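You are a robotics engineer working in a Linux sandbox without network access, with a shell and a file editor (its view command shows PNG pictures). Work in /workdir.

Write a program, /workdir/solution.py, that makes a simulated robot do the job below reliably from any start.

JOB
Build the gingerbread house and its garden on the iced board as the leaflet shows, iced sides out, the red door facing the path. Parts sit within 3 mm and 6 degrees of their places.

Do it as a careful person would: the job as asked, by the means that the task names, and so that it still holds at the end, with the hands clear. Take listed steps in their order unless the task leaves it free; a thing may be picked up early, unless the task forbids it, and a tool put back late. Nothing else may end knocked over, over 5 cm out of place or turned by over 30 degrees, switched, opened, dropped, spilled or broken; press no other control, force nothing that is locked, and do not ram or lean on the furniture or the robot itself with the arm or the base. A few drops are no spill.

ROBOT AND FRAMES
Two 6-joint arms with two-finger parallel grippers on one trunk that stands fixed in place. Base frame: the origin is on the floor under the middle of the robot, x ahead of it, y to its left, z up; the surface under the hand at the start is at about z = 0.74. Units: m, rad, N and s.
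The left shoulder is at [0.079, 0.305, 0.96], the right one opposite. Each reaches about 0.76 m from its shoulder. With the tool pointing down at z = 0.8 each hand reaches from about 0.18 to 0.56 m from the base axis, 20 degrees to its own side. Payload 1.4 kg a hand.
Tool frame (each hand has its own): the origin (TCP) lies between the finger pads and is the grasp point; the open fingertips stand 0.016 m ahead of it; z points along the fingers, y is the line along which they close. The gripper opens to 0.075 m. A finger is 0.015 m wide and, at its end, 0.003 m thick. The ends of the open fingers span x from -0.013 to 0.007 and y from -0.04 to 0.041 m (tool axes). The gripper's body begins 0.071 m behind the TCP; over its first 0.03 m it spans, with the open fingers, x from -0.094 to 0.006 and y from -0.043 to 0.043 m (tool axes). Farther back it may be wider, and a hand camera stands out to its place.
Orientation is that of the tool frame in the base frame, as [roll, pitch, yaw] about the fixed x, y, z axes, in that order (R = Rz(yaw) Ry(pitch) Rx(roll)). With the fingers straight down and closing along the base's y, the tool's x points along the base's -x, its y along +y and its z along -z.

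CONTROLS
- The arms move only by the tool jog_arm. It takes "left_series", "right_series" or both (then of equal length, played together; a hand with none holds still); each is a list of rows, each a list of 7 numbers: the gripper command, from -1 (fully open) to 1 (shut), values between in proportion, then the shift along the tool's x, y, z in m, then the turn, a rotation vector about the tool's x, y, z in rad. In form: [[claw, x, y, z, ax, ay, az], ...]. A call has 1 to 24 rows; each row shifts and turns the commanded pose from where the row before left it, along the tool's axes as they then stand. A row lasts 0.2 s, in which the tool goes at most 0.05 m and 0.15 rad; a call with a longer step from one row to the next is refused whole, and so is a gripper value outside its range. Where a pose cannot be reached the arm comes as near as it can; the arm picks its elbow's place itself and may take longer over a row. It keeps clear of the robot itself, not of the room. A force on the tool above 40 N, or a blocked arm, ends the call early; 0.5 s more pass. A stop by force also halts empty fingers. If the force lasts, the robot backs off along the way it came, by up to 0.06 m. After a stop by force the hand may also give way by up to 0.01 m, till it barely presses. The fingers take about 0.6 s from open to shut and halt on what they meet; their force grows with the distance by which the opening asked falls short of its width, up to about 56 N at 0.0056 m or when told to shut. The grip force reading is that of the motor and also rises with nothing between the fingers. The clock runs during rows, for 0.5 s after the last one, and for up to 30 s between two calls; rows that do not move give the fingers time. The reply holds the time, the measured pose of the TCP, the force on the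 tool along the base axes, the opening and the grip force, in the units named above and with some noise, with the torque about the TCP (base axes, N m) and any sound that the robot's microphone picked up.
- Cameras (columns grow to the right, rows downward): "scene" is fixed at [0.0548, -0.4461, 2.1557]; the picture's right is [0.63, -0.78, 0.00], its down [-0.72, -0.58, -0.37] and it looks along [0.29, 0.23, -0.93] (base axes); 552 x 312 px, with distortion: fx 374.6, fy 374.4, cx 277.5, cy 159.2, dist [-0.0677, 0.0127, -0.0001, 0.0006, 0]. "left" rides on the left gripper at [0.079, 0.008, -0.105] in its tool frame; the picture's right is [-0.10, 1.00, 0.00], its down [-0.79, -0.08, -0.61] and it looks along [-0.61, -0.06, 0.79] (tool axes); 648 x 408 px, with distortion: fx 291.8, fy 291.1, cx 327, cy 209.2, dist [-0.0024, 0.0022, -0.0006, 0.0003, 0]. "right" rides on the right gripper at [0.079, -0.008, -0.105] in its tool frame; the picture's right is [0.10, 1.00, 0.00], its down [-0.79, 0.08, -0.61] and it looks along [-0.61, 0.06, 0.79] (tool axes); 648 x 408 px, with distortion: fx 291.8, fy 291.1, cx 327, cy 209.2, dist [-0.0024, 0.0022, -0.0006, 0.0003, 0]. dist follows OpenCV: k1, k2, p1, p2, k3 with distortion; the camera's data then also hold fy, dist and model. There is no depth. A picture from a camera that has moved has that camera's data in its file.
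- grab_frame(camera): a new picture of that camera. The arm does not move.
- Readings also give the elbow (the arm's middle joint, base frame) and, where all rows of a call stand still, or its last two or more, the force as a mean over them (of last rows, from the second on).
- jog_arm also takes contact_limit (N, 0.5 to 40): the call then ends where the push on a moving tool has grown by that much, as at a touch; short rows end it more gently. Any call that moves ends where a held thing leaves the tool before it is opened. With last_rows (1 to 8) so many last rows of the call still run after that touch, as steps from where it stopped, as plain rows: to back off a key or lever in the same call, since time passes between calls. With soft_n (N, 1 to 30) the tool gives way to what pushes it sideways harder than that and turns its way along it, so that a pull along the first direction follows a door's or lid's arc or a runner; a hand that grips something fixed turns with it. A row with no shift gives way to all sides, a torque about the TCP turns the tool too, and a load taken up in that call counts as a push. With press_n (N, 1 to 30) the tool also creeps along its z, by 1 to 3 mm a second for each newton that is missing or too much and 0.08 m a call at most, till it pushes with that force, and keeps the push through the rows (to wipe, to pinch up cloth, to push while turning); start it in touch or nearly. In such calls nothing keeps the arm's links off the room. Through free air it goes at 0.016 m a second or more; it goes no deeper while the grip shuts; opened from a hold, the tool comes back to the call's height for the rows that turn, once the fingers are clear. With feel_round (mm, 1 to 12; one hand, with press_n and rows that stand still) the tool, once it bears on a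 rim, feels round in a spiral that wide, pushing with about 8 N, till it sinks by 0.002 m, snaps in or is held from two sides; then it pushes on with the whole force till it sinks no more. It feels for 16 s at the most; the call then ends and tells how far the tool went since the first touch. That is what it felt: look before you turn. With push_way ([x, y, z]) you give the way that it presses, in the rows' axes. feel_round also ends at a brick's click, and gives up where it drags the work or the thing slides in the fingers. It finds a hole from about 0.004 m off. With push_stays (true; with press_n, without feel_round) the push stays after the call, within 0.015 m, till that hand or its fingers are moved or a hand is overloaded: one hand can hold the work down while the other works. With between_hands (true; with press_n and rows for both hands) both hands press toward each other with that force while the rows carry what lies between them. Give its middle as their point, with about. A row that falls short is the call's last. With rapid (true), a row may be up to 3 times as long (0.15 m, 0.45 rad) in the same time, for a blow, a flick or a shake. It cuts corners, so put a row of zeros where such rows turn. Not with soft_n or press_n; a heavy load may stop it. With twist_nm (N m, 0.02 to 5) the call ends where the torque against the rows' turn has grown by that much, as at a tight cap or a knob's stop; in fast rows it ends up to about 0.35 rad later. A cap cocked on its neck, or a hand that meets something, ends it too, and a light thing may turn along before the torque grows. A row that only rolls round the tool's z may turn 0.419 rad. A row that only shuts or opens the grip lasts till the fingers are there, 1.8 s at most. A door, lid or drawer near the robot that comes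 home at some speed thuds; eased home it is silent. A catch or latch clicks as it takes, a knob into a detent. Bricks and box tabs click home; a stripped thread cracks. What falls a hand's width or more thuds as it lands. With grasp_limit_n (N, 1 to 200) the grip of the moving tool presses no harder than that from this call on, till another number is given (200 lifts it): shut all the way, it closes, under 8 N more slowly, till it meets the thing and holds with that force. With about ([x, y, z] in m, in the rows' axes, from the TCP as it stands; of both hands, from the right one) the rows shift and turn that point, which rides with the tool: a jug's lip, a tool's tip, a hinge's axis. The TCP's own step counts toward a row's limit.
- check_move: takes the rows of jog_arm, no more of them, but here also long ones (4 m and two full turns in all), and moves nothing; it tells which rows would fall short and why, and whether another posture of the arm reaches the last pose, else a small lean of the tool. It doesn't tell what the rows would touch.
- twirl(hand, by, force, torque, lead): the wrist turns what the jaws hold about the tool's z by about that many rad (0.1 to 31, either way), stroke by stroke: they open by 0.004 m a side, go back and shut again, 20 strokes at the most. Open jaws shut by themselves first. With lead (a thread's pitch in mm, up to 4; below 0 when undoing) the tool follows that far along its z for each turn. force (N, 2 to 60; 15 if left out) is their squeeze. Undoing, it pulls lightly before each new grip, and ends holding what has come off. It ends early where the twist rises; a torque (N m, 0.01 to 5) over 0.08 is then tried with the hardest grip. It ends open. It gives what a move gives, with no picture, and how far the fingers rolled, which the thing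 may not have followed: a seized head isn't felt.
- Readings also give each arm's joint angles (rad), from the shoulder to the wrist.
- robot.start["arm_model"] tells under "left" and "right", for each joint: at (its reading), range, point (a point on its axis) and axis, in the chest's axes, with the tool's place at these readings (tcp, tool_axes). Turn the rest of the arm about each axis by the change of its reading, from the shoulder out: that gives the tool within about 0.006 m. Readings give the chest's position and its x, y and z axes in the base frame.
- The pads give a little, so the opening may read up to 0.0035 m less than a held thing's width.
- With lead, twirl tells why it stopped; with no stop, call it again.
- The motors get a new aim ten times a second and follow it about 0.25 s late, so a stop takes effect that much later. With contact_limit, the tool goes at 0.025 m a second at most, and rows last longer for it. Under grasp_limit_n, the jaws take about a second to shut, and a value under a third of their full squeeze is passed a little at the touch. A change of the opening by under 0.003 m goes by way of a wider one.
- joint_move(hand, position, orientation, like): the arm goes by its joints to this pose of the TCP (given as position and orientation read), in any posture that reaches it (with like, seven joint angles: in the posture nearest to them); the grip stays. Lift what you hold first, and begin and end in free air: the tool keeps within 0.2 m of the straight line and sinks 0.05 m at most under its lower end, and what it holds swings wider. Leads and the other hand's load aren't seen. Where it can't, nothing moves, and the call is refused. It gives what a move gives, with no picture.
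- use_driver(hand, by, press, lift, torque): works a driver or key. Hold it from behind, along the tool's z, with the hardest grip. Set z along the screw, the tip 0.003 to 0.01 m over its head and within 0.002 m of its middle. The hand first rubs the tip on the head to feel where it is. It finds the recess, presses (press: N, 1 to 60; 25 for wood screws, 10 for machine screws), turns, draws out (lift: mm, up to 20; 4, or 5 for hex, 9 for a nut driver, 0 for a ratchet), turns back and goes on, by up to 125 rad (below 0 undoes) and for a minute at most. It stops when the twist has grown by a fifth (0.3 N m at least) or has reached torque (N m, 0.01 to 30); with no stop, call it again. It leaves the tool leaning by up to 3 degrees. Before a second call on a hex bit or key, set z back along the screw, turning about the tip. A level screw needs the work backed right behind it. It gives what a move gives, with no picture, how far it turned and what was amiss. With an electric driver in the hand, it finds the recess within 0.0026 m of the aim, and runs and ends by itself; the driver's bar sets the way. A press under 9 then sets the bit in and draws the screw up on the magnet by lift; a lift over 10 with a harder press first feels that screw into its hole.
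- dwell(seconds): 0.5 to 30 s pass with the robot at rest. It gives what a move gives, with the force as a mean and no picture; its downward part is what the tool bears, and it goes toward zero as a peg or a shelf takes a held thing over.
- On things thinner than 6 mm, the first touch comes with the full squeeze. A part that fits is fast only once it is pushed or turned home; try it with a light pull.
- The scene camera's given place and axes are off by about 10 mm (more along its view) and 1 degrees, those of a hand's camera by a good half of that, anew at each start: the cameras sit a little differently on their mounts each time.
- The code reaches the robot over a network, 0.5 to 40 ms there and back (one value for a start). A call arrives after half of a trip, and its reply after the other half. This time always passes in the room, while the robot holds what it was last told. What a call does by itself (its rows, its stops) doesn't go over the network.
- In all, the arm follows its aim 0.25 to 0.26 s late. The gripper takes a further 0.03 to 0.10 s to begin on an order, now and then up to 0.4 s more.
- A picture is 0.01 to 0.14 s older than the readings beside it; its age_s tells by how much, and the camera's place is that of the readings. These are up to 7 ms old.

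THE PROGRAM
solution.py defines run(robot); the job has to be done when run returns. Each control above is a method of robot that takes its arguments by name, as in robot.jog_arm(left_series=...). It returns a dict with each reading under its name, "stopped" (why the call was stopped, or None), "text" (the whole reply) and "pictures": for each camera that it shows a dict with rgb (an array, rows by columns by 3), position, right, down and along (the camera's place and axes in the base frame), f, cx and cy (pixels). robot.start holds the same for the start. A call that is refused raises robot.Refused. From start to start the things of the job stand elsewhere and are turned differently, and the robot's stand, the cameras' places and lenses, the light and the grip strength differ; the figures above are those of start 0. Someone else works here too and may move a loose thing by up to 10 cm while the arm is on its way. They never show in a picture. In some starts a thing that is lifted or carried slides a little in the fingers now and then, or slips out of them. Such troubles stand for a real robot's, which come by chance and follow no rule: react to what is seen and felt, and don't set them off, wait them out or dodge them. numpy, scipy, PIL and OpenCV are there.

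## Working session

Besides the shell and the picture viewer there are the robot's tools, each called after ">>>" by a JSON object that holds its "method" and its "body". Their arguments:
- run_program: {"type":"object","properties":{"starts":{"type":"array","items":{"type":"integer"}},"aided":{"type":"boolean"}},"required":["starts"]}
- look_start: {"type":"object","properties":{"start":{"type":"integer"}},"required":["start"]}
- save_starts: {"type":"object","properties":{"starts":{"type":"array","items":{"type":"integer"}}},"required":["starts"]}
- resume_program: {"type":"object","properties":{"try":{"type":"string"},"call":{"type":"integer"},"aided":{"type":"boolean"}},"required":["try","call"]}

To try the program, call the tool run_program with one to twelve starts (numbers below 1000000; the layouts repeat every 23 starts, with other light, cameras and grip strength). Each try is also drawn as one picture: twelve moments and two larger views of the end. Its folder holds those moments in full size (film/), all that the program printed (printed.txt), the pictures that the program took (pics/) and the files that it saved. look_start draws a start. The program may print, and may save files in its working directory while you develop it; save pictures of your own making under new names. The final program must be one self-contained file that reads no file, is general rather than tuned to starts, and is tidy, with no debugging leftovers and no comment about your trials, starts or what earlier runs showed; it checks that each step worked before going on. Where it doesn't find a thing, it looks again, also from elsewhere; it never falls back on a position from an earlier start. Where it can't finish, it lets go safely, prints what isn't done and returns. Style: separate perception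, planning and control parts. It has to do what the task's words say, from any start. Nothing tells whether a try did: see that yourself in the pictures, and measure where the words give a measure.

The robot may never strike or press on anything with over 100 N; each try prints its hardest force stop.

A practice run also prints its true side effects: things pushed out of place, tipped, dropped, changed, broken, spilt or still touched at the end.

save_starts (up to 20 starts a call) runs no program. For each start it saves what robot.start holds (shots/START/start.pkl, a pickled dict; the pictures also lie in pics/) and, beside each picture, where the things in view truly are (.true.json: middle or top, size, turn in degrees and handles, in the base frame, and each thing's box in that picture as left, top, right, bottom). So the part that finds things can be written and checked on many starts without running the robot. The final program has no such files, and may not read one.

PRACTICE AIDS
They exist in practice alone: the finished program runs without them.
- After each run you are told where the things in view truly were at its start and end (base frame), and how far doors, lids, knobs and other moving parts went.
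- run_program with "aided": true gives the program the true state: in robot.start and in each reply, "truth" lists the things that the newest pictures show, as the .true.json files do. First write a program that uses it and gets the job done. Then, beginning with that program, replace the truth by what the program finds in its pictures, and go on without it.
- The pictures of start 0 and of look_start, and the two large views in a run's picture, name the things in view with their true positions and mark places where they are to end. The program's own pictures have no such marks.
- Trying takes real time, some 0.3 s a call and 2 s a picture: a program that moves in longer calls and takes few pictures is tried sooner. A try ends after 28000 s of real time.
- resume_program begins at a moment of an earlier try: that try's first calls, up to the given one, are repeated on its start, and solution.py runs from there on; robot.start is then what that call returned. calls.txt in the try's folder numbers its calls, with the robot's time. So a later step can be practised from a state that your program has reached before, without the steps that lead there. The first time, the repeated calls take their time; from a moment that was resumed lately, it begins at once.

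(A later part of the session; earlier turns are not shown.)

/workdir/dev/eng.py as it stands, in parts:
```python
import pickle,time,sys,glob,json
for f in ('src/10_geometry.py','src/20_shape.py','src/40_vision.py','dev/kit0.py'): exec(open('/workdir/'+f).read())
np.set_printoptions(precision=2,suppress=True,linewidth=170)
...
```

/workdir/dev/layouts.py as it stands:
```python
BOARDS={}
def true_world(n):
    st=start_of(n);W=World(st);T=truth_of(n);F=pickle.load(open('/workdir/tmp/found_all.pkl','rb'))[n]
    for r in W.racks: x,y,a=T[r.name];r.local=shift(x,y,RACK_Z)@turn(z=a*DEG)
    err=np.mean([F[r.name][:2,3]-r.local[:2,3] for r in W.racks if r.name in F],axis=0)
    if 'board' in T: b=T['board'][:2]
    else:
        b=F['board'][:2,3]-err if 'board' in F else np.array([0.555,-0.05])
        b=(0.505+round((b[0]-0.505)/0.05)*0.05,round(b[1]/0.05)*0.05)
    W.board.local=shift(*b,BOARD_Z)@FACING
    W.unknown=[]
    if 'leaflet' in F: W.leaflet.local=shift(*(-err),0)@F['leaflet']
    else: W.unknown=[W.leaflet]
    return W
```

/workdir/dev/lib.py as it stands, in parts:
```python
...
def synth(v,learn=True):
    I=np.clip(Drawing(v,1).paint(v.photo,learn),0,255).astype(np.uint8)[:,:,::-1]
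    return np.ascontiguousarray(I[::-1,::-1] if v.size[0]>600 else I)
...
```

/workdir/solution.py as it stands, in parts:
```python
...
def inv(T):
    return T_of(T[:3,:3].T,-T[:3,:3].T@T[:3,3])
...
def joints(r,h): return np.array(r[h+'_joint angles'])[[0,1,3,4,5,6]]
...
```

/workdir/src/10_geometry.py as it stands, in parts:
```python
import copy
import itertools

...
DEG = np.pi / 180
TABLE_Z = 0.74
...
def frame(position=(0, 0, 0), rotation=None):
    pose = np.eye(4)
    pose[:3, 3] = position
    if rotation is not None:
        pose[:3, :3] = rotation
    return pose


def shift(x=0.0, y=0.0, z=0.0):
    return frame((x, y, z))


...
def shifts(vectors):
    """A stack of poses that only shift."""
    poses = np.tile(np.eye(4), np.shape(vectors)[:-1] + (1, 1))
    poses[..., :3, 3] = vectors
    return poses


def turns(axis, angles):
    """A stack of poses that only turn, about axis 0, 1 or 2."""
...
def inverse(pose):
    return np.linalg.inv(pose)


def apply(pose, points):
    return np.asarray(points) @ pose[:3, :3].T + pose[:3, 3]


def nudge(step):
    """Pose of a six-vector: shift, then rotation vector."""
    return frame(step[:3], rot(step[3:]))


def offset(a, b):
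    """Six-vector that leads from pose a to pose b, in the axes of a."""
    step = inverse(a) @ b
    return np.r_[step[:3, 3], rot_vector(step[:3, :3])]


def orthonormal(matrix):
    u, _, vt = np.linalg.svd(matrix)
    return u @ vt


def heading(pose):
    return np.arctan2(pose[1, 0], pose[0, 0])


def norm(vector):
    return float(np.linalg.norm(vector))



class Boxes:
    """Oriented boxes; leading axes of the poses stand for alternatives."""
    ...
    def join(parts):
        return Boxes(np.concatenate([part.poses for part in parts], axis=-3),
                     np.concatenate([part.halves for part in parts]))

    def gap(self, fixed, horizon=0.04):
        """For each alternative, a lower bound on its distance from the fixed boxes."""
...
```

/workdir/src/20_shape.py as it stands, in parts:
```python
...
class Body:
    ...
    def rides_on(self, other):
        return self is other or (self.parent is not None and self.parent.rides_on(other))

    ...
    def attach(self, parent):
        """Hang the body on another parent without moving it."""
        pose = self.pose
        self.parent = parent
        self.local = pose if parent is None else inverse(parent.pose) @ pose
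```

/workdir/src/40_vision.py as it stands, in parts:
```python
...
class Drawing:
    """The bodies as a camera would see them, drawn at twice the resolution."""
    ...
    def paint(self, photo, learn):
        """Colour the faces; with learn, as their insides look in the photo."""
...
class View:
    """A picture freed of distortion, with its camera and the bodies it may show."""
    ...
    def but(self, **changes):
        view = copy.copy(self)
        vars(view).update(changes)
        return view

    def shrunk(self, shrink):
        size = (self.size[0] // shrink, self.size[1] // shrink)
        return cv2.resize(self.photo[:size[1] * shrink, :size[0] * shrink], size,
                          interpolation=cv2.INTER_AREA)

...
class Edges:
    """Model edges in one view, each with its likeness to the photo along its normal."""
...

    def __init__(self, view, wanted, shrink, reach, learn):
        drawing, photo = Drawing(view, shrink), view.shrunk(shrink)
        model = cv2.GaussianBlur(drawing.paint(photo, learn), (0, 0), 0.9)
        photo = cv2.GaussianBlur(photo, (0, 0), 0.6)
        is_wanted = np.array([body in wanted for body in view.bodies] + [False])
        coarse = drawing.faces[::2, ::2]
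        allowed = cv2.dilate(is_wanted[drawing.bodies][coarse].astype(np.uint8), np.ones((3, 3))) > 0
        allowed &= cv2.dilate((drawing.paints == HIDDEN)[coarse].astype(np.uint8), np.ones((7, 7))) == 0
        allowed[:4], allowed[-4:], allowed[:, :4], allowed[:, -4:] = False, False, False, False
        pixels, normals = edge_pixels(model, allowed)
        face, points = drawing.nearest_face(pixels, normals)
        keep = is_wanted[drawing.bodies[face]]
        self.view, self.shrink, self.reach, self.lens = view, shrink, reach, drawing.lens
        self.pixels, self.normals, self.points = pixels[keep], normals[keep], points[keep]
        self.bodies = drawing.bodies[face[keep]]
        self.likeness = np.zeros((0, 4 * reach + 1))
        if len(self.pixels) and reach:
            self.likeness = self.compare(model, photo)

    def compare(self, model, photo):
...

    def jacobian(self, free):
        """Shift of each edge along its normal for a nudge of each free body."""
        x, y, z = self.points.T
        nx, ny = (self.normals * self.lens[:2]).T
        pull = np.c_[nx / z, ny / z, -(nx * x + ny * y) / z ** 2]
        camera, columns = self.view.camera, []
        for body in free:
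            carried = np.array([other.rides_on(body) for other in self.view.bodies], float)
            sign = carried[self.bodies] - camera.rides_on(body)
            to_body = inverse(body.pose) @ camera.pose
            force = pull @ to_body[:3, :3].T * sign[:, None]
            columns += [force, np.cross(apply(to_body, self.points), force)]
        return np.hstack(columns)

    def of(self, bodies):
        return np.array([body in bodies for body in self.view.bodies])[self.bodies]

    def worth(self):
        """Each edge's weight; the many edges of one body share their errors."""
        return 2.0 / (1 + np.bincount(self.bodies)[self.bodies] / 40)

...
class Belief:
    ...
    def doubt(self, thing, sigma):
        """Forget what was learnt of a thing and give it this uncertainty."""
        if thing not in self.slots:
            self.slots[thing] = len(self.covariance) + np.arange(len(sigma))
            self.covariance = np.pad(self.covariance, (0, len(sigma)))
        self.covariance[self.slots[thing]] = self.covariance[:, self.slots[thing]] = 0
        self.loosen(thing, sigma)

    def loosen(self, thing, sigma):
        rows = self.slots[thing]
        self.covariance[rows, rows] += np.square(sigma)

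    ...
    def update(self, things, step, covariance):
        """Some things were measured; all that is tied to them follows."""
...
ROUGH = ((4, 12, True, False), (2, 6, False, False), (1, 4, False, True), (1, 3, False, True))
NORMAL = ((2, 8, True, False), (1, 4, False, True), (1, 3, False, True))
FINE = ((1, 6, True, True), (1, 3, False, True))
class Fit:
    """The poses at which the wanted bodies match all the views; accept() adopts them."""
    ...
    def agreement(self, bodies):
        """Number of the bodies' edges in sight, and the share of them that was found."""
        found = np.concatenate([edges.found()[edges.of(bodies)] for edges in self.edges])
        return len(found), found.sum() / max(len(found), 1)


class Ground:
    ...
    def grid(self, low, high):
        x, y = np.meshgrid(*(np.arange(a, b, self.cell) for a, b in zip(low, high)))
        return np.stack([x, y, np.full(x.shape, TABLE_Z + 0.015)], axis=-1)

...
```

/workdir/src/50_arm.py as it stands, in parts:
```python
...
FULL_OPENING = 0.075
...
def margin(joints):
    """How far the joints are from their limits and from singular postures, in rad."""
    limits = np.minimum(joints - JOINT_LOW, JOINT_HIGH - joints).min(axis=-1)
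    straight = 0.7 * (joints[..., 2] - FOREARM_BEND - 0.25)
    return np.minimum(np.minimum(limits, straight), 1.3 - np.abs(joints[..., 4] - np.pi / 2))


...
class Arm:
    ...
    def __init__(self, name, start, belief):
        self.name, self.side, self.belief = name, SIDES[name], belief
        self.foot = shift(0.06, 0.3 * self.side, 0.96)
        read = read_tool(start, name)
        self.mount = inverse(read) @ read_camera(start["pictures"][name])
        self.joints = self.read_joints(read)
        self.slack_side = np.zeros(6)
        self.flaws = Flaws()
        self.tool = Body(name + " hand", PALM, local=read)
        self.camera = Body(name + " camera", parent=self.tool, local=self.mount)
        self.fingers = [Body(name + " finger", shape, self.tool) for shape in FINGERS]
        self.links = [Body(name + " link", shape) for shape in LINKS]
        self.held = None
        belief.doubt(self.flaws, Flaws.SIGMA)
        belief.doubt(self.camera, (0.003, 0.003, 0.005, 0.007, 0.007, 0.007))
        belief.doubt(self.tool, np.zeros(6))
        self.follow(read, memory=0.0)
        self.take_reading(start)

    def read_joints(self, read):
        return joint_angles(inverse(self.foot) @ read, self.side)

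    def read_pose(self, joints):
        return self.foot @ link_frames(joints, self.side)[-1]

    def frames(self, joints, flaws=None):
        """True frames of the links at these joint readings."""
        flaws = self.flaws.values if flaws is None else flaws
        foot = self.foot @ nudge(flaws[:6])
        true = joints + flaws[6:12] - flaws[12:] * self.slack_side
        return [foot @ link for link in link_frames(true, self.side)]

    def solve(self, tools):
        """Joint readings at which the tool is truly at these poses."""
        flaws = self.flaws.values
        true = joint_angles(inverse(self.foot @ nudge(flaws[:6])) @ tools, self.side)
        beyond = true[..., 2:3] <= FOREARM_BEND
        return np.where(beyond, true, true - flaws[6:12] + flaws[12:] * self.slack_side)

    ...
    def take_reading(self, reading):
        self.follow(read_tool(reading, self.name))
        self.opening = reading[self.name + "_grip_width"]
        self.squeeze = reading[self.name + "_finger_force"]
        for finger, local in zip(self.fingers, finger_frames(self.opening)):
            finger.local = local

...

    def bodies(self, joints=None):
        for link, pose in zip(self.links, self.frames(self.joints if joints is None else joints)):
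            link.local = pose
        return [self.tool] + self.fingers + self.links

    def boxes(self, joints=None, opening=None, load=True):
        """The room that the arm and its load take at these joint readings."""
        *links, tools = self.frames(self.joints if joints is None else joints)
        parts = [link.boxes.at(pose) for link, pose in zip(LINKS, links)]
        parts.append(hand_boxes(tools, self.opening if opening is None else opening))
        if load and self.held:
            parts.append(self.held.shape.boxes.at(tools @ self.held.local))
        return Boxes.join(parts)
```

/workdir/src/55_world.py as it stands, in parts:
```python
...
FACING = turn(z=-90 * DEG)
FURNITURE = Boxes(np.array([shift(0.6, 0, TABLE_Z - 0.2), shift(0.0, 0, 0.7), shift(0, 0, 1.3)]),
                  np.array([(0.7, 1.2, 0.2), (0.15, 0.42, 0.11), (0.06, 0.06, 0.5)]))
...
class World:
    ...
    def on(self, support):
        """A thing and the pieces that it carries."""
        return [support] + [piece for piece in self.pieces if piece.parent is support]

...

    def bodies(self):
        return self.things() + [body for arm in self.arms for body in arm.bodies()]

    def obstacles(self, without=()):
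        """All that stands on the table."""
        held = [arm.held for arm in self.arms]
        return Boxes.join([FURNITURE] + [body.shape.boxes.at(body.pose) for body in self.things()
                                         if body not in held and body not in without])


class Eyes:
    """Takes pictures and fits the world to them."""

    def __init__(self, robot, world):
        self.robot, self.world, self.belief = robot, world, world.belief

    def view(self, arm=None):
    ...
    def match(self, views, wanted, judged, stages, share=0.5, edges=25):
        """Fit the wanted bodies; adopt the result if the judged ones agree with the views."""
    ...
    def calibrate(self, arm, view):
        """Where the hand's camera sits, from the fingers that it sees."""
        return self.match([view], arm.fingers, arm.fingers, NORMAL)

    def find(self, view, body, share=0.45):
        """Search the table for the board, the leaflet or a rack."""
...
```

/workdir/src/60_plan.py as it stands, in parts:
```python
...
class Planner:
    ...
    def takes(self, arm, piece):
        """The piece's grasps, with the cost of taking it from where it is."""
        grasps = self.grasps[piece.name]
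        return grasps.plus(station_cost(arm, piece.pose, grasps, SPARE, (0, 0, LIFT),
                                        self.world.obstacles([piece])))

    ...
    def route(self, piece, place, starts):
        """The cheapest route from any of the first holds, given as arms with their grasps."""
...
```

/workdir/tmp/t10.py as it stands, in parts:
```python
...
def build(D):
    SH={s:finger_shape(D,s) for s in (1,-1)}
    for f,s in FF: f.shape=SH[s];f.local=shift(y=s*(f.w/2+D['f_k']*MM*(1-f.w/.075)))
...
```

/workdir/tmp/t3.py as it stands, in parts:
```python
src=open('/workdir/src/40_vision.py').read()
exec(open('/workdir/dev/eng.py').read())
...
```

```bash
cd /workdir; python3 - <<'E'
s=open('src/40_vision.py').read()
a=s.index('    def jacobian(self, free):');b=s.index('    def of(self, bodies):')
s=s[:a]+'''    def pull(self, pose):
        """Shift of each edge along its normal, if it were nudged along with this frame."""
        x, y, z = self.points.T
        nx, ny = (self.normals * self.lens[:2]).T
        to_frame = inverse(pose) @ self.view.camera.pose
        force = np.c_[nx / z, ny / z, -(nx * x + ny * y) / z ** 2] @ to_frame[:3, :3].T
        return np.c_[force, np.cross(apply(to_frame, self.points), force)]

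    def jacobian(self, free):
        """Shift of each edge along its normal for a nudge of each free body."""
        columns = []
        for body in free:
            carried = np.array([other.rides_on(body) for other in self.view.bodies], float)
            sign = carried[self.bodies] - self.view.camera.rides_on(body)
            columns.append(self.pull(body.pose) * sign[:, None])
        return np.hstack(columns)

    def information(self, bodies, pose):
        """What the edges of these bodies tell about a nudge of them all."""
        rows = (self.pull(pose) * np.sqrt(self.worth())[:, None])[self.of(bodies)]
        return rows.T @ rows

'''+s[b:]
s=s.replace('''        drawing, photo = Drawing(view, shrink), view.shrunk(shrink)
        model = cv2.GaussianBlur(drawing.paint(photo, learn), (0, 0), 0.9)
        photo = cv2.GaussianBlur(photo, (0, 0), 0.6)
''','''        drawing, photo = Drawing(view, shrink), view.shrunk(shrink) if reach else None
        model = cv2.GaussianBlur(drawing.paint(photo, learn), (0, 0), 0.9)
''')
s=s.replace("self.likeness = self.compare(model, photo)","self.likeness = self.compare(model, cv2.GaussianBlur(photo, (0, 0), 0.6))")
s=s.replace("def __init__(self, view, wanted, shrink, reach, learn):","def __init__(self, view, wanted, shrink, reach=0, learn=False):")
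open('src/40_vision.py','w').write(s)

s=open('src/50_arm.py').read()
a=s.index('    def bodies(self, joints=None):');b=s.index('    def boxes(self, joints')
s=s[:a]+'''    def bodies(self):
        for link, pose in zip(self.links, self.frames(self.joints)):
            link.local = pose
        return [self.tool] + self.fingers + self.links

    @contextlib.contextmanager
    def supposed(self, joints):
        """For a while, the arm counts as standing at these joint readings."""
        before = self.joints, self.tool.local
        self.joints, self.tool.local = joints, self.frames(joints)[-1]
        try:
            yield
        finally:
            self.joints, self.tool.local = before

'''+s[b:]
s=s.replace('''        self.held = None
''','''        self.sight = View(start["pictures"][name], self.camera, [])
        self.held = None
''')
open('src/50_arm.py','w').write(s)
s=open('src/10_geometry.py').read()
s=s.replace('import copy\n','import contextlib\nimport copy\n')
s=s.replace('''def orthonormal(''','''def between(a, b, count):
    """Poses in even steps from a to b, without a itself."""
    step = offset(a, b)
    return np.array([a @ nudge(step * k / count) for k in range(1, count + 1)])


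def orthonormal(''')
open('src/10_geometry.py','w').write(s)
s=open('src/55_world.py').read()
s=s.replace("shift(0.0, 0, 0.7)","shift(0.0, 0, 0.775)")
open('src/55_world.py','w').write(s)
E
cat > src/62_paths.py <<'E'


class Stuck(Exception):
    """A step did not work out."""


REST = np.array([-0.25, -0.3, 1.5, 1.45, np.pi / 2, -0.25])


def detours(arm, joints):
    """Postures near the given one, from which the hand has more room."""
    tool = arm.frames(joints)[-1]
    inward = (arm.foot - tool)[:3, 3] * (1, 1, 0)
    up, back, inward = np.array([0, 0, 1.0]), -tool[:3, 2], inward / norm(inward)
    steps = [0.04 * up, 0.04 * back, 0.09 * up, 0.09 * back, 0.06 * up + 0.03 * inward,
             0.13 * up + 0.07 * inward, 0.06 * up + 0.1 * inward, 0.07 * (up + back)]
    postures = arm.solve(shifts(np.array(steps)) @ tool)
    return list(postures[margin(postures) > -0.05])


def joint_line(a, b, step):
    return np.linspace(a, b, int(np.abs(b - a).max() / step) + 2)


def find_path(world, arm, goal):
    """Postures to pass on the way to the goal, well clear of everything; or None."""
    obstacles = Boxes.join([world.obstacles(), world.other(arm).boxes()])
    ends = np.array([arm.joints, goal])
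    end_gaps = arm.boxes(ends).gap(obstacles)
    end_points = arm.frames(ends)[-1][:, :3, 3]
    postures = [arm.joints, goal, REST] + detours(arm, arm.joints) + detours(arm, goal)
    postures += [(a + b) / 2 for a, b in ((arm.joints, REST), (goal, REST))]
    postures.append(np.r_[goal[0], REST[1:5], goal[5]])
    postures.append(np.r_[arm.joints[0], REST[1:5], goal[5]])

    def is_clear(a, b, room):
        line = joint_line(a, b, 0.03)
        travelled = np.linalg.norm(arm.frames(line)[-1][:, None, :3, 3] - end_points, axis=2)
        needed = np.minimum((end_gaps - 0.3 * np.abs(end_gaps) + 4 * room * travelled).min(axis=1), room)
        return np.all(arm.boxes(line).gap(obstacles) >= needed)

    for room in (0.025, 0.01):
        queue, reached = [(0.0, [0])], set()
        while queue:
            length, trail = heapq.heappop(queue)
            here = trail[-1]
            if here in reached or here and not is_clear(postures[trail[-2]], postures[here], room):
                continue
            if here == 1:
                return [postures[i] for i in trail[1:]]
            reached.add(here)
            so_far = length - np.abs(goal - postures[here]).max() if here else 0.0
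            for i, posture in enumerate(postures):
                ahead = np.abs(posture - postures[here]).max() + np.abs(goal - posture).max()
                heapq.heappush(queue, (so_far + ahead + 0.05, trail + [i]))
    return None


def looking_at(arm, point, distances=(0.17, 0.23)):
    """Tool poses from which the hand's camera sees a point past the fingers."""
    azimuth, height, distance, below, roll = (grid.ravel() for grid in np.meshgrid(
        np.arange(0, 360, 15) * DEG, np.array([12, 24, 36, 50, 65]) * DEG, distances,
        np.array([4, 16]) * DEG, np.array([-50, -25, 0, 25, 50]) * DEG))
    level = frame(rotation=[[0, 0, 1], [1, 0, 0], [0, 1, 0]])
    cameras = (shifts(point) @ turns(2, azimuth) @ turns(1, height) @ level
               @ shifts(np.outer(distance, (0, 0, -1))) @ turns(2, roll) @ turns(0, -below))
    return cameras @ inverse(arm.camera.local)


def sharpness(world, arm, piece, reference):
    """What the arm's picture would tell of the piece's pose relative to the reference bodies."""
    edges = Edges(arm.sight.but(bodies=world.bodies()), [piece] + reference, 2)
    spreads = [np.linalg.inv(4 * edges.information(bodies, piece.pose) + np.diag(np.repeat(sigma, 3) ** -2.0))
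               for bodies, sigma in (([piece], (0.01, 0.1)), (reference, (0.002, 0.005)))]
    return np.linalg.inv(spreads[0] + spreads[1] * bool(reference))


def viewpoint(world, arm, piece, reference, spots, keep_out, known=0.0, avoid=()):
    """The posture from which the arm best sees where the given spots of a piece are."""
    postures = np.r_[arm.joints[None], arm.solve(looking_at(arm, apply(piece.pose, spots.mean(axis=0))))]
    postures = postures[margin(postures) > 0.1]
    gaps = np.minimum(arm.boxes(postures).gap(world.obstacles()), arm.boxes(postures).gap(keep_out) - 0.01)
    postures = postures[gaps > 0.02]
    eyes = (arm.frames(postures)[-1] @ arm.camera.local)[:, :3, 3]
    rank = 0.1 * np.abs(postures - arm.joints).max(axis=1) + 0.1 / margin(postures)
    rank[np.all(postures == arm.joints, axis=1)] = 0
    for eye in avoid:
        rank += 5 * (np.linalg.norm(eyes - eye, axis=1) < 0.07)
    levers = np.vstack([np.c_[np.eye(3), np.cross(np.eye(3), spot).T] for spot in spots])
    choices = []
    for _ in range(min(30, len(postures))):
        index = rank.argmin()
        with arm.supposed(postures[index]):
            spread_ = np.linalg.inv(known + sharpness(world, arm, piece, reference))
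        blur = np.sqrt(np.trace(levers @ spread_ @ levers.T) / len(spots))
        choices.append((blur * (1 + 0.25 * rank[index]), index))
        rank += 2 * np.exp(-np.sum((eyes - eyes[index]) ** 2, axis=1) / 0.04 ** 2)
    return [postures[index] for _, index in sorted(choices)]
E
sed -i 's/^import itertools/import heapq\nimport itertools/' src/10_geometry.py
cat > src/70_motion.py <<'E'


# ============================================================================
# Control: moving soft arms with friction in their joints
# ============================================================================

FRICTION = np.array([0.0055, 0.016, 0.009, 0.009, 0.008, 0.008])  # lag of each joint, rad
GRIP_FORCE = 30.0


class Drive:
    """Moves one arm. Joints lag their command by their friction, which it makes up for."""

    def __init__(self, robot, world, arm):
        self.robot, self.world, self.arm = robot, world, arm
        self.command = arm.read_pose(arm.joints)
        self.grip = 1 - 2 * min(arm.opening / FULL_OPENING, 1)
        self.droop = np.zeros(6)

    def send(self, postures, still=1, **options):
        """Command the postures, one a row, and then stand still for some rows."""
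        poses = []
        for pose in self.arm.read_pose(np.array(postures)) if len(postures) else ():
            last = poses[-1] if poses else self.command
            step = offset(last, pose)
            poses += list(between(last, pose, int(max(norm(step[:3]) / 0.045, norm(step[3:]) / 0.14)) + 1))
        poses += [poses[-1] if poses else self.command] * still
        for first in range(0, len(poses), 24):
            rows = []
            for pose in poses[first:first + 24]:
                rows.append([float(self.grip)] + offset(self.command, pose).tolist())
                self.command = pose
            reply = self.robot.jog_arm(**{self.arm.name + "_series": rows}, **options)
            for arm in self.world.arms:
                arm.take_reading(reply)
            if reply["stopped"]:
                self.command = self.arm.read_pose(self.arm.joints)
                return False
        return True

    def lag(self):
        return self.arm.read_joints(self.command) - self.arm.joints - self.droop

    def learn(self, change):
        """After a free move, what lag is not friction is droop."""
        moved = np.abs(change) > 0.012
        self.droop += 0.4 * moved * (self.lag() - FRICTION * np.sign(change))

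    def travel(self, path):
        """Go through postures in the free air, and come gently to rest at the last."""
        line = np.concatenate([joint_line(a, b, 0.09)[1:] for a, b in zip([self.arm.joints] + path, path)])
        change = path[-1] - ([self.arm.joints] + path)[-2]
        last = line[-2] if len(line) > 1 else self.arm.joints
        line = np.r_[line[:-1], last + np.outer((0.6, 0.9, 1.0), line[-1] - last)]
        if not self.send(line + self.droop + FRICTION * np.clip(change / 0.003, -1, 1)):
            raise Stuck("the %s arm was stopped on its way" % self.arm.name)
        self.learn(change)

    def glide(self, goal, pace=0.012, free=True):
        """Move the true tool straight to a pose nearby, by the pace in each row."""
        arm = self.arm
        step = offset(arm.tool.pose, goal)
        poses = between(arm.tool.pose, goal, int(max(norm(step[:3]), 0.2 * norm(step[3:])) / pace) + 1)
        changes = arm.solve(poses) - arm.solve(arm.tool.pose)
        ways = np.clip(np.diff(changes, axis=0, prepend=0) * len(poses) / 0.0015, -1, 1)
        backlash = arm.flaws.values[12:] * np.abs(ways) * (np.sign(ways) - arm.slack_side)
        line = arm.joints + self.droop + changes + backlash + FRICTION * ways
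        before = arm.joints
        done = self.send(np.r_[[arm.joints + self.droop + 0.8 * FRICTION * ways[0]], line])
        if free and done:
            self.learn(arm.joints - before)
        return done

    def settle(self, goal, spots, tolerance, tries=4):
        """Glide until the given spots, fixed to the tool, are where the goal puts them."""
        for _ in range(tries):
            if misfit(self.arm.tool.pose, goal, spots) < tolerance:
                break
            self.glide(goal)

    def open(self, width):
        self.grip = float(np.clip(1 - 2 * width / FULL_OPENING, -1, 1))
        self.send([], still=3)

    def close(self):
        self.grip = 1.0
        self.send([], still=2, grasp_limit_n=GRIP_FORCE)


def misfit(pose, goal, spots):
    return np.linalg.norm(apply(pose, spots) - apply(goal, spots), axis=-1).max()
E
cat > src/80_task.py <<'E'


# ============================================================================
# The task
# ============================================================================

PADS = np.array([(0, 0, 0.012), (0.007, 0, -0.02), (-0.03, 0, -0.02)])
IN_HAND = np.array([0.002, 0.001, 0.002, 0.03, 0.03, 0.03])


class Builder:
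    def __init__(self, robot):
        self.start = robot.start
        self.world = World(robot.start)
        self.eyes = Eyes(robot, self.world)
        self.planner = Planner(self.world)
        self.drives = {arm: Drive(robot, self.world, arm) for arm in self.world.arms}

    # Getting about

    def go(self, arm, posture):
        """Take the arm to a posture; the other one makes way if it must."""
        world, other = self.world, self.world.other(arm)
        in_the_way = arm.boxes(posture).gap(other.boxes()) < 0.02 and not other.held
        path = None if in_the_way else find_path(world, arm, posture)
        if path is None and np.abs(other.joints - REST).max() > 0.1:
            aside = find_path(world, other, REST)
            if aside is not None:
                self.drives[other].travel(aside)
            path = find_path(world, arm, posture)
        if path is None:
            raise Stuck("no free way for the %s arm" % arm.name)
        self.drives[arm].travel(path)

    def survey(self):
        """Find the board, the racks and the leaflet, and learn how the arms err."""
        world, eyes = self.world, self.eyes
        overhead = View(self.start["pictures"]["scene"], world.overhead, [])
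        for body in [world.board] + world.racks + [world.leaflet]:
            eyes.find(overhead, body)
        for arm in world.arms:
            eyes.calibrate(arm, arm.sight)
        for arm, rack in zip(world.arms[::-1], world.racks[::-1]):
            for body, high in ((world.board, 0.33), (rack, 0.3)):
                spot = body.pose[:3, 3] if body not in world.unknown else (
                    0.5, 0.3 * arm.side * (body is rack), TABLE_Z)
                tools = looking_at(arm, spot, (high,))
                postures = arm.solve(tools)
                merit = np.minimum(margin(postures), 0.4) - 0.3 * np.abs(postures - REST).sum(axis=1)
                self.go(arm, postures[np.argmax(merit - 9 * (tools[:, 2, 3] < 0.92))])
                view = eyes.view(arm)
                members = world.on(body)
                if body in world.unknown or not eyes.match([view], members, members, ROUGH):
                    eyes.find(view, body)
            self.go(arm, REST)
E
cat > dev/hooks.py <<'E'

# ---- development hooks (not part of the final program) ----
import pickle,time,zlib,base64,traceback
np.set_printoptions(precision=2,suppress=True,linewidth=190)
class Spy:
    def __init__(s,robot):
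        s.robot=robot;s.start=robot.start;s.Refused=robot.Refused;s.n=0;s.log=[];s.truth=robot.start.get('truth');s.pics=0;s.t=0
    def __getattr__(s,name):
        f=getattr(s.robot,name)
        def call(**kw):
            s.n+=1;r=f(**kw)
            if r.get('truth'): s.truth=r['truth']
            s.t=r.get('time',s.t)
            k={a:b for a,b in r.items() if a!='pictures'}
            k['pictures']={c:{a:b for a,b in p.items() if a!='rgb'} for c,p in (r.get('pictures') or {}).items()}
            for c,p in (r.get('pictures') or {}).items(): p['call']=s.n+CALL0;p['cam']=c;s.pics+=1
            s.log.append((name,kw,k))
            if r.get('stopped'): print('  !! call',s.n+CALL0,'STOPPED',r['stopped'])
            for line in r.get('text','').split('\n'):
                if any(w in line.lower() for w in ('sound','heard','thud','click','crack','short','reach','clear')) and name!='check_move': print('  !! call',s.n+CALL0,line[:300])
            return r
        return call
CALL0=0;SPY=None;B=None;FITS=[];STATES={}
def all_bodies(W): return [W.overhead,W.board,W.leaflet]+W.racks+W.pieces+[b for a in W.arms for b in [a.tool,a.camera]+a.fingers]
def get_state(B):
    W=B.world;L=all_bodies(W);T=L+[a.flaws for a in W.arms];ix=lambda b:None if b is None else T.index(b)
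    plain=lambda o:{k:copy.deepcopy(v) for k,v in vars(o).items() if isinstance(v,(np.ndarray,float,int,bool,np.floating))}
    return dict(bodies=[(b.local.copy(),ix(b.parent)) for b in L],unknown=[ix(b) for b in W.unknown],slots=[(ix(t),r) for t,r in W.belief.slots.items()],cov=W.belief.covariance.copy(),
      arms=[(plain(a),a.flaws.values.copy(),ix(a.held),plain(B.drives[a])) for a in W.arms],places=[ix(p.piece) for p in W.places])
def set_state(B,S):
    W=B.world;L=all_bodies(W);T=L+[a.flaws for a in W.arms];at_=lambda i:None if i is None else T[i]
    for b,(l,p) in zip(L,S['bodies']): b.local=l.copy();b.parent=at_(p)
    W.unknown=[T[i] for i in S['unknown']];W.belief.slots={T[i]:r for i,r in S['slots']};W.belief.covariance=S['cov'].copy()
    for a,(p,f,h,d) in zip(W.arms,S['arms']): vars(a).update(copy.deepcopy(p));a.flaws.values=f.copy();a.held=at_(h);vars(B.drives[a]).update(copy.deepcopy(d))
    for p,i in zip(W.places,S['places']): p.piece=at_(i)
def mark(tag=''):
    STATES[SPY.n+CALL0]=get_state(B);print('== call %d t=%.0f real=%.0f %s'%(SPY.n+CALL0,SPY.t,time.time()-T0,tag),flush=True)
_V=View.__init__
def _vi(s,picture,camera,bodies): _V(s,picture,camera,bodies);s.call=(picture.get('call',0),camera.name.split()[0])
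View.__init__=_vi
_F=Fit.__init__;STAGE={ROUGH:'R',NORMAL:'N',FINE:'F'}
def _fi(s,belief,views,wanted,stages=NORMAL):
    L=all_bodies(B.world) if B else None
    if B: FITS.append(dict(state=get_state(B),views=[v.call for v in views],wanted=[L.index(b) for b in wanted],stages=stages))
    _F(s,belief,views,wanted,stages)
    if not B: return
    ag=['%s %d/%.2f'%(b.name,*s.agreement([b])) for b in wanted if s.agreement([b])[0]>10]
    mv=['%s %.1f/%.0f'%(b.name,norm(p[:3])*1e3,norm(p[3:])*1e3) for b,p in zip(s.free,s.step.reshape(-1,6)) if norm(p[:3])>7e-4 or norm(p[3:])>0.012]
    print('   fit%d %s %s: %s | %s'%(len(FITS)-1,STAGE.get(stages,'?'),' '.join('%d%s'%(c,n[0]) for c,n in FITS[-1]['views']),', '.join(ag),', '.join(mv)))
Fit.__init__=_fi
_G=Drive.glide
def _gl(s,goal,*a,**k):
    e0=goal[:3,3]-s.arm.tool.pose[:3,3];q0=s.arm.joints;want=s.arm.solve(goal)-s.arm.solve(s.arm.tool.pose)
    r=_G(s,goal,*a,**k);e=s.arm.tool.pose[:3,3]-goal[:3,3]
    if VERBOSE: print('   glide%d %s by %s left %s rot %.0f | dq %s miss %s'%(SPY.n+CALL0,s.arm.name[0],np.round(e0*1e3,1),np.round(e*1e3,1),norm(offset(goal,s.arm.tool.pose)[3:])*1e3,np.round(want*1e3).astype(int),np.round((s.arm.joints-q0-want)*1e3).astype(int)))
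    return r
Drive.glide=_gl
VERBOSE=True;STATE=None
def desc(a,g):
    P=g.poses;return '%s(w%.0f at %.0f,%.0f z%s y%s c%.1f)'%(a.name[0],g.widths*1e3,P[0,3]*1e3,P[2,3]*1e3,np.round(P[:3,2],1).tolist(),np.round(P[:3,1],1).tolist(),g.costs)
def run(robot):
    global SPY,B,T0
    T0=time.time();SPY=Spy(robot);B=Builder(SPY)
    if STATE: set_state(B,pickle.loads(zlib.decompress(base64.b64decode(STATE))))
    try: main(B)
    except Exception: print(traceback.format_exc())
    mark('end; pictures %d'%SPY.pics)
    for a in B.world.arms: print(a.name,'flaws',np.round(a.flaws.values*1e3,1),'droop',np.round(B.drives[a].droop*1e3,1))
    for f in FITS: f['state']['cov']=f['state']['cov'][np.triu_indices(len(f['state']['cov']))]
    open('log.pkl','wb').write(zlib.compress(pickle.dumps(dict(log=SPY.log,fits=FITS,states=STATES,call0=CALL0))))
E
cat > dev/build.py <<'E'
"""build.py EXPERIMENT [TRY CALL] : writes solution.py with hooks; build.py final"""
import sys,glob,pickle,zlib,base64
s=''.join(open(f).read() for f in sorted(glob.glob('/workdir/src/*.py')))
if sys.argv[1]!='final':
    s+=open('/workdir/dev/hooks.py').read()+open('/workdir/dev/'+sys.argv[1]+'.py').read()
    if len(sys.argv)>2:
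        L=pickle.loads(zlib.decompress(open('/workdir/runs/%s/log.pkl'%sys.argv[2],'rb').read()));c=int(sys.argv[3])
        s+='\nCALL0=%d\nSTATE=%r\n'%(c,base64.b64encode(zlib.compress(pickle.dumps(L['states'][c]))).decode())
compile(s,'solution.py','exec');open('/workdir/solution.py','w').write(s);print(len(s.split('\n')),'lines')
E
cat > dev/x1.py <<'E'
def pick(B,arm,piece,grasp):
    W=B.world;D=B.drives[arm];members=W.on(piece.parent)
    D.grip=float(1-2*grasp.openings/FULL_OPENING);arm.opening=float(grasp.openings)
    B.go(arm,arm.solve(piece.pose@grasp.poses@shift(z=-STAND_OFF)))
    W.belief.loosen(piece.parent,(0.002,0.002,0,0,0,0.01))
    B.eyes.match([B.eyes.view(arm)],members,members,NORMAL)
    D.settle(piece.pose@grasp.poses@shift(z=-STAND_OFF),PADS,0.0015,2)
    D.glide(piece.pose@grasp.poses)
    B.eyes.match([B.eyes.view(arm)],members,members,FINE)
    D.settle(piece.pose@grasp.poses,PADS,0.001)
    print('  grasp offset',offset(grasp.poses,inverse(piece.pose)@arm.tool.pose)*1e3)
    D.close();print('  closed',arm.opening,arm.squeeze)
    D.send([],still=3);print('  closed',arm.opening,arm.squeeze)
    piece.attach(arm.tool);arm.held=piece;W.belief.doubt(piece,IN_HAND)
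    D.glide(shift(z=LIFT)@arm.tool.pose,0.006,False);print('  lifted',arm.opening,arm.squeeze)
    B.eyes.match([B.eyes.view(arm)],[piece],[piece],NORMAL)
    print('  grasp offset',offset(grasp.poses,inverse(piece.pose)@arm.tool.pose)*1e3)
def main(B):
    W=B.world;B.survey();mark('surveyed')
    for b in [W.board]+W.racks: print(b.name,b.pose[:3,3]*1e3,heading(b.pose)/DEG)
    pl=W.places[1];p=W.pieces[0]
    R=B.planner.route(p,pl,[(a,B.planner.takes(a,p)) for a in W.arms]);print(R.cost,[desc(*h) for h in R.holds])
    arm,g=R.holds[0];pick(B,arm,p,g);mark('picked')
    hover=W.board.pose@shifts(pl.way*(pl.depth+HOVER))@pl.pose
    B.go(arm,arm.solve(hover@inverse(p.local)))
    o=W.other(arm);spots=np.array([(-.025,0,-.011),(.025,0,-.011),(0,0,0.03)])
    t=time.time();V=viewpoint(W,o,p,W.on(W.board),spots,arm.boxes(),sharpness(W,arm,p,W.on(W.board)));print('viewpoint',time.time()-t)
    B.go(o,V[0]);mark('hover')
    for k in range(3):
        B.eyes.match([B.eyes.view(a) for a in W.arms],W.on(W.board)+[p],[p],NORMAL if k==0 else FINE)
        hover=W.board.pose@shifts(pl.way*(pl.depth+HOVER))@pl.pose
        print('  piece off',offset(hover,p.pose)*1e3)
        B.drives[arm].settle(hover@inverse(p.local),apply(p.local,spots),0.0004)
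    B.eyes.match([B.eyes.view(a) for a in W.arms],W.on(W.board)+[p],[p],FINE);print('  piece off',offset(hover,p.pose)*1e3)
    mark('aligned')
E
python3 dev/build.py x1; cat > tmp/k7.py <<'E'
exec(open('/workdir/dev/lib.py').read());exec(open('/workdir/dev/layouts.py').read())
W=true_world(2)
for a in W.arms: print(a.frames(REST)[-1],a.boxes(REST).gap(W.obstacles()))
a=W.arms[1];T=looking_at(a,W.board.pose[:3,3],(0.33,));q=a.solve(T);merit = np.minimum(margin(q), 0.4) - 0.3 * np.abs(q - REST).sum(axis=1)
i=np.argmax(merit-9*(T[:,2,3]<0.92));print(T[i],q[i]);t=time.time();print(find_path(W,a,q[i]),time.time()-t)
with a.supposed(q[i]): cv2.imwrite('tmp/a.png',synth(a.sight.but(bodies=W.bodies()),False))
E
python3 tmp/k7.py
```

```text
1914 lines
[[-0.889 -0.028  0.457  0.275]
 [ 0.028  0.993  0.117  0.366]
 [-0.457  0.117 -0.882  1.125]
 [ 0.     0.     0.     1.   ]] 0.031220015647456828
[[-0.889  0.028  0.457  0.275]
 [-0.028  0.993 -0.117 -0.366]
 [-0.457 -0.117 -0.882  1.125]
 [ 0.     0.     0.     1.   ]] 0.031220015647456828
[[-0.769 -0.635  0.076  0.419]
 [-0.63   0.773  0.077 -0.187]
 [-0.107  0.011 -0.994  0.922]
 [ 0.     0.     0.     1.   ]] [ 0.324  0.486  1.435  1.123  1.522 -0.36 ]
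[array([ 0.324,  0.486,  1.435,  1.123,  1.522, -0.36 ])] 0.0033655166625976562
```

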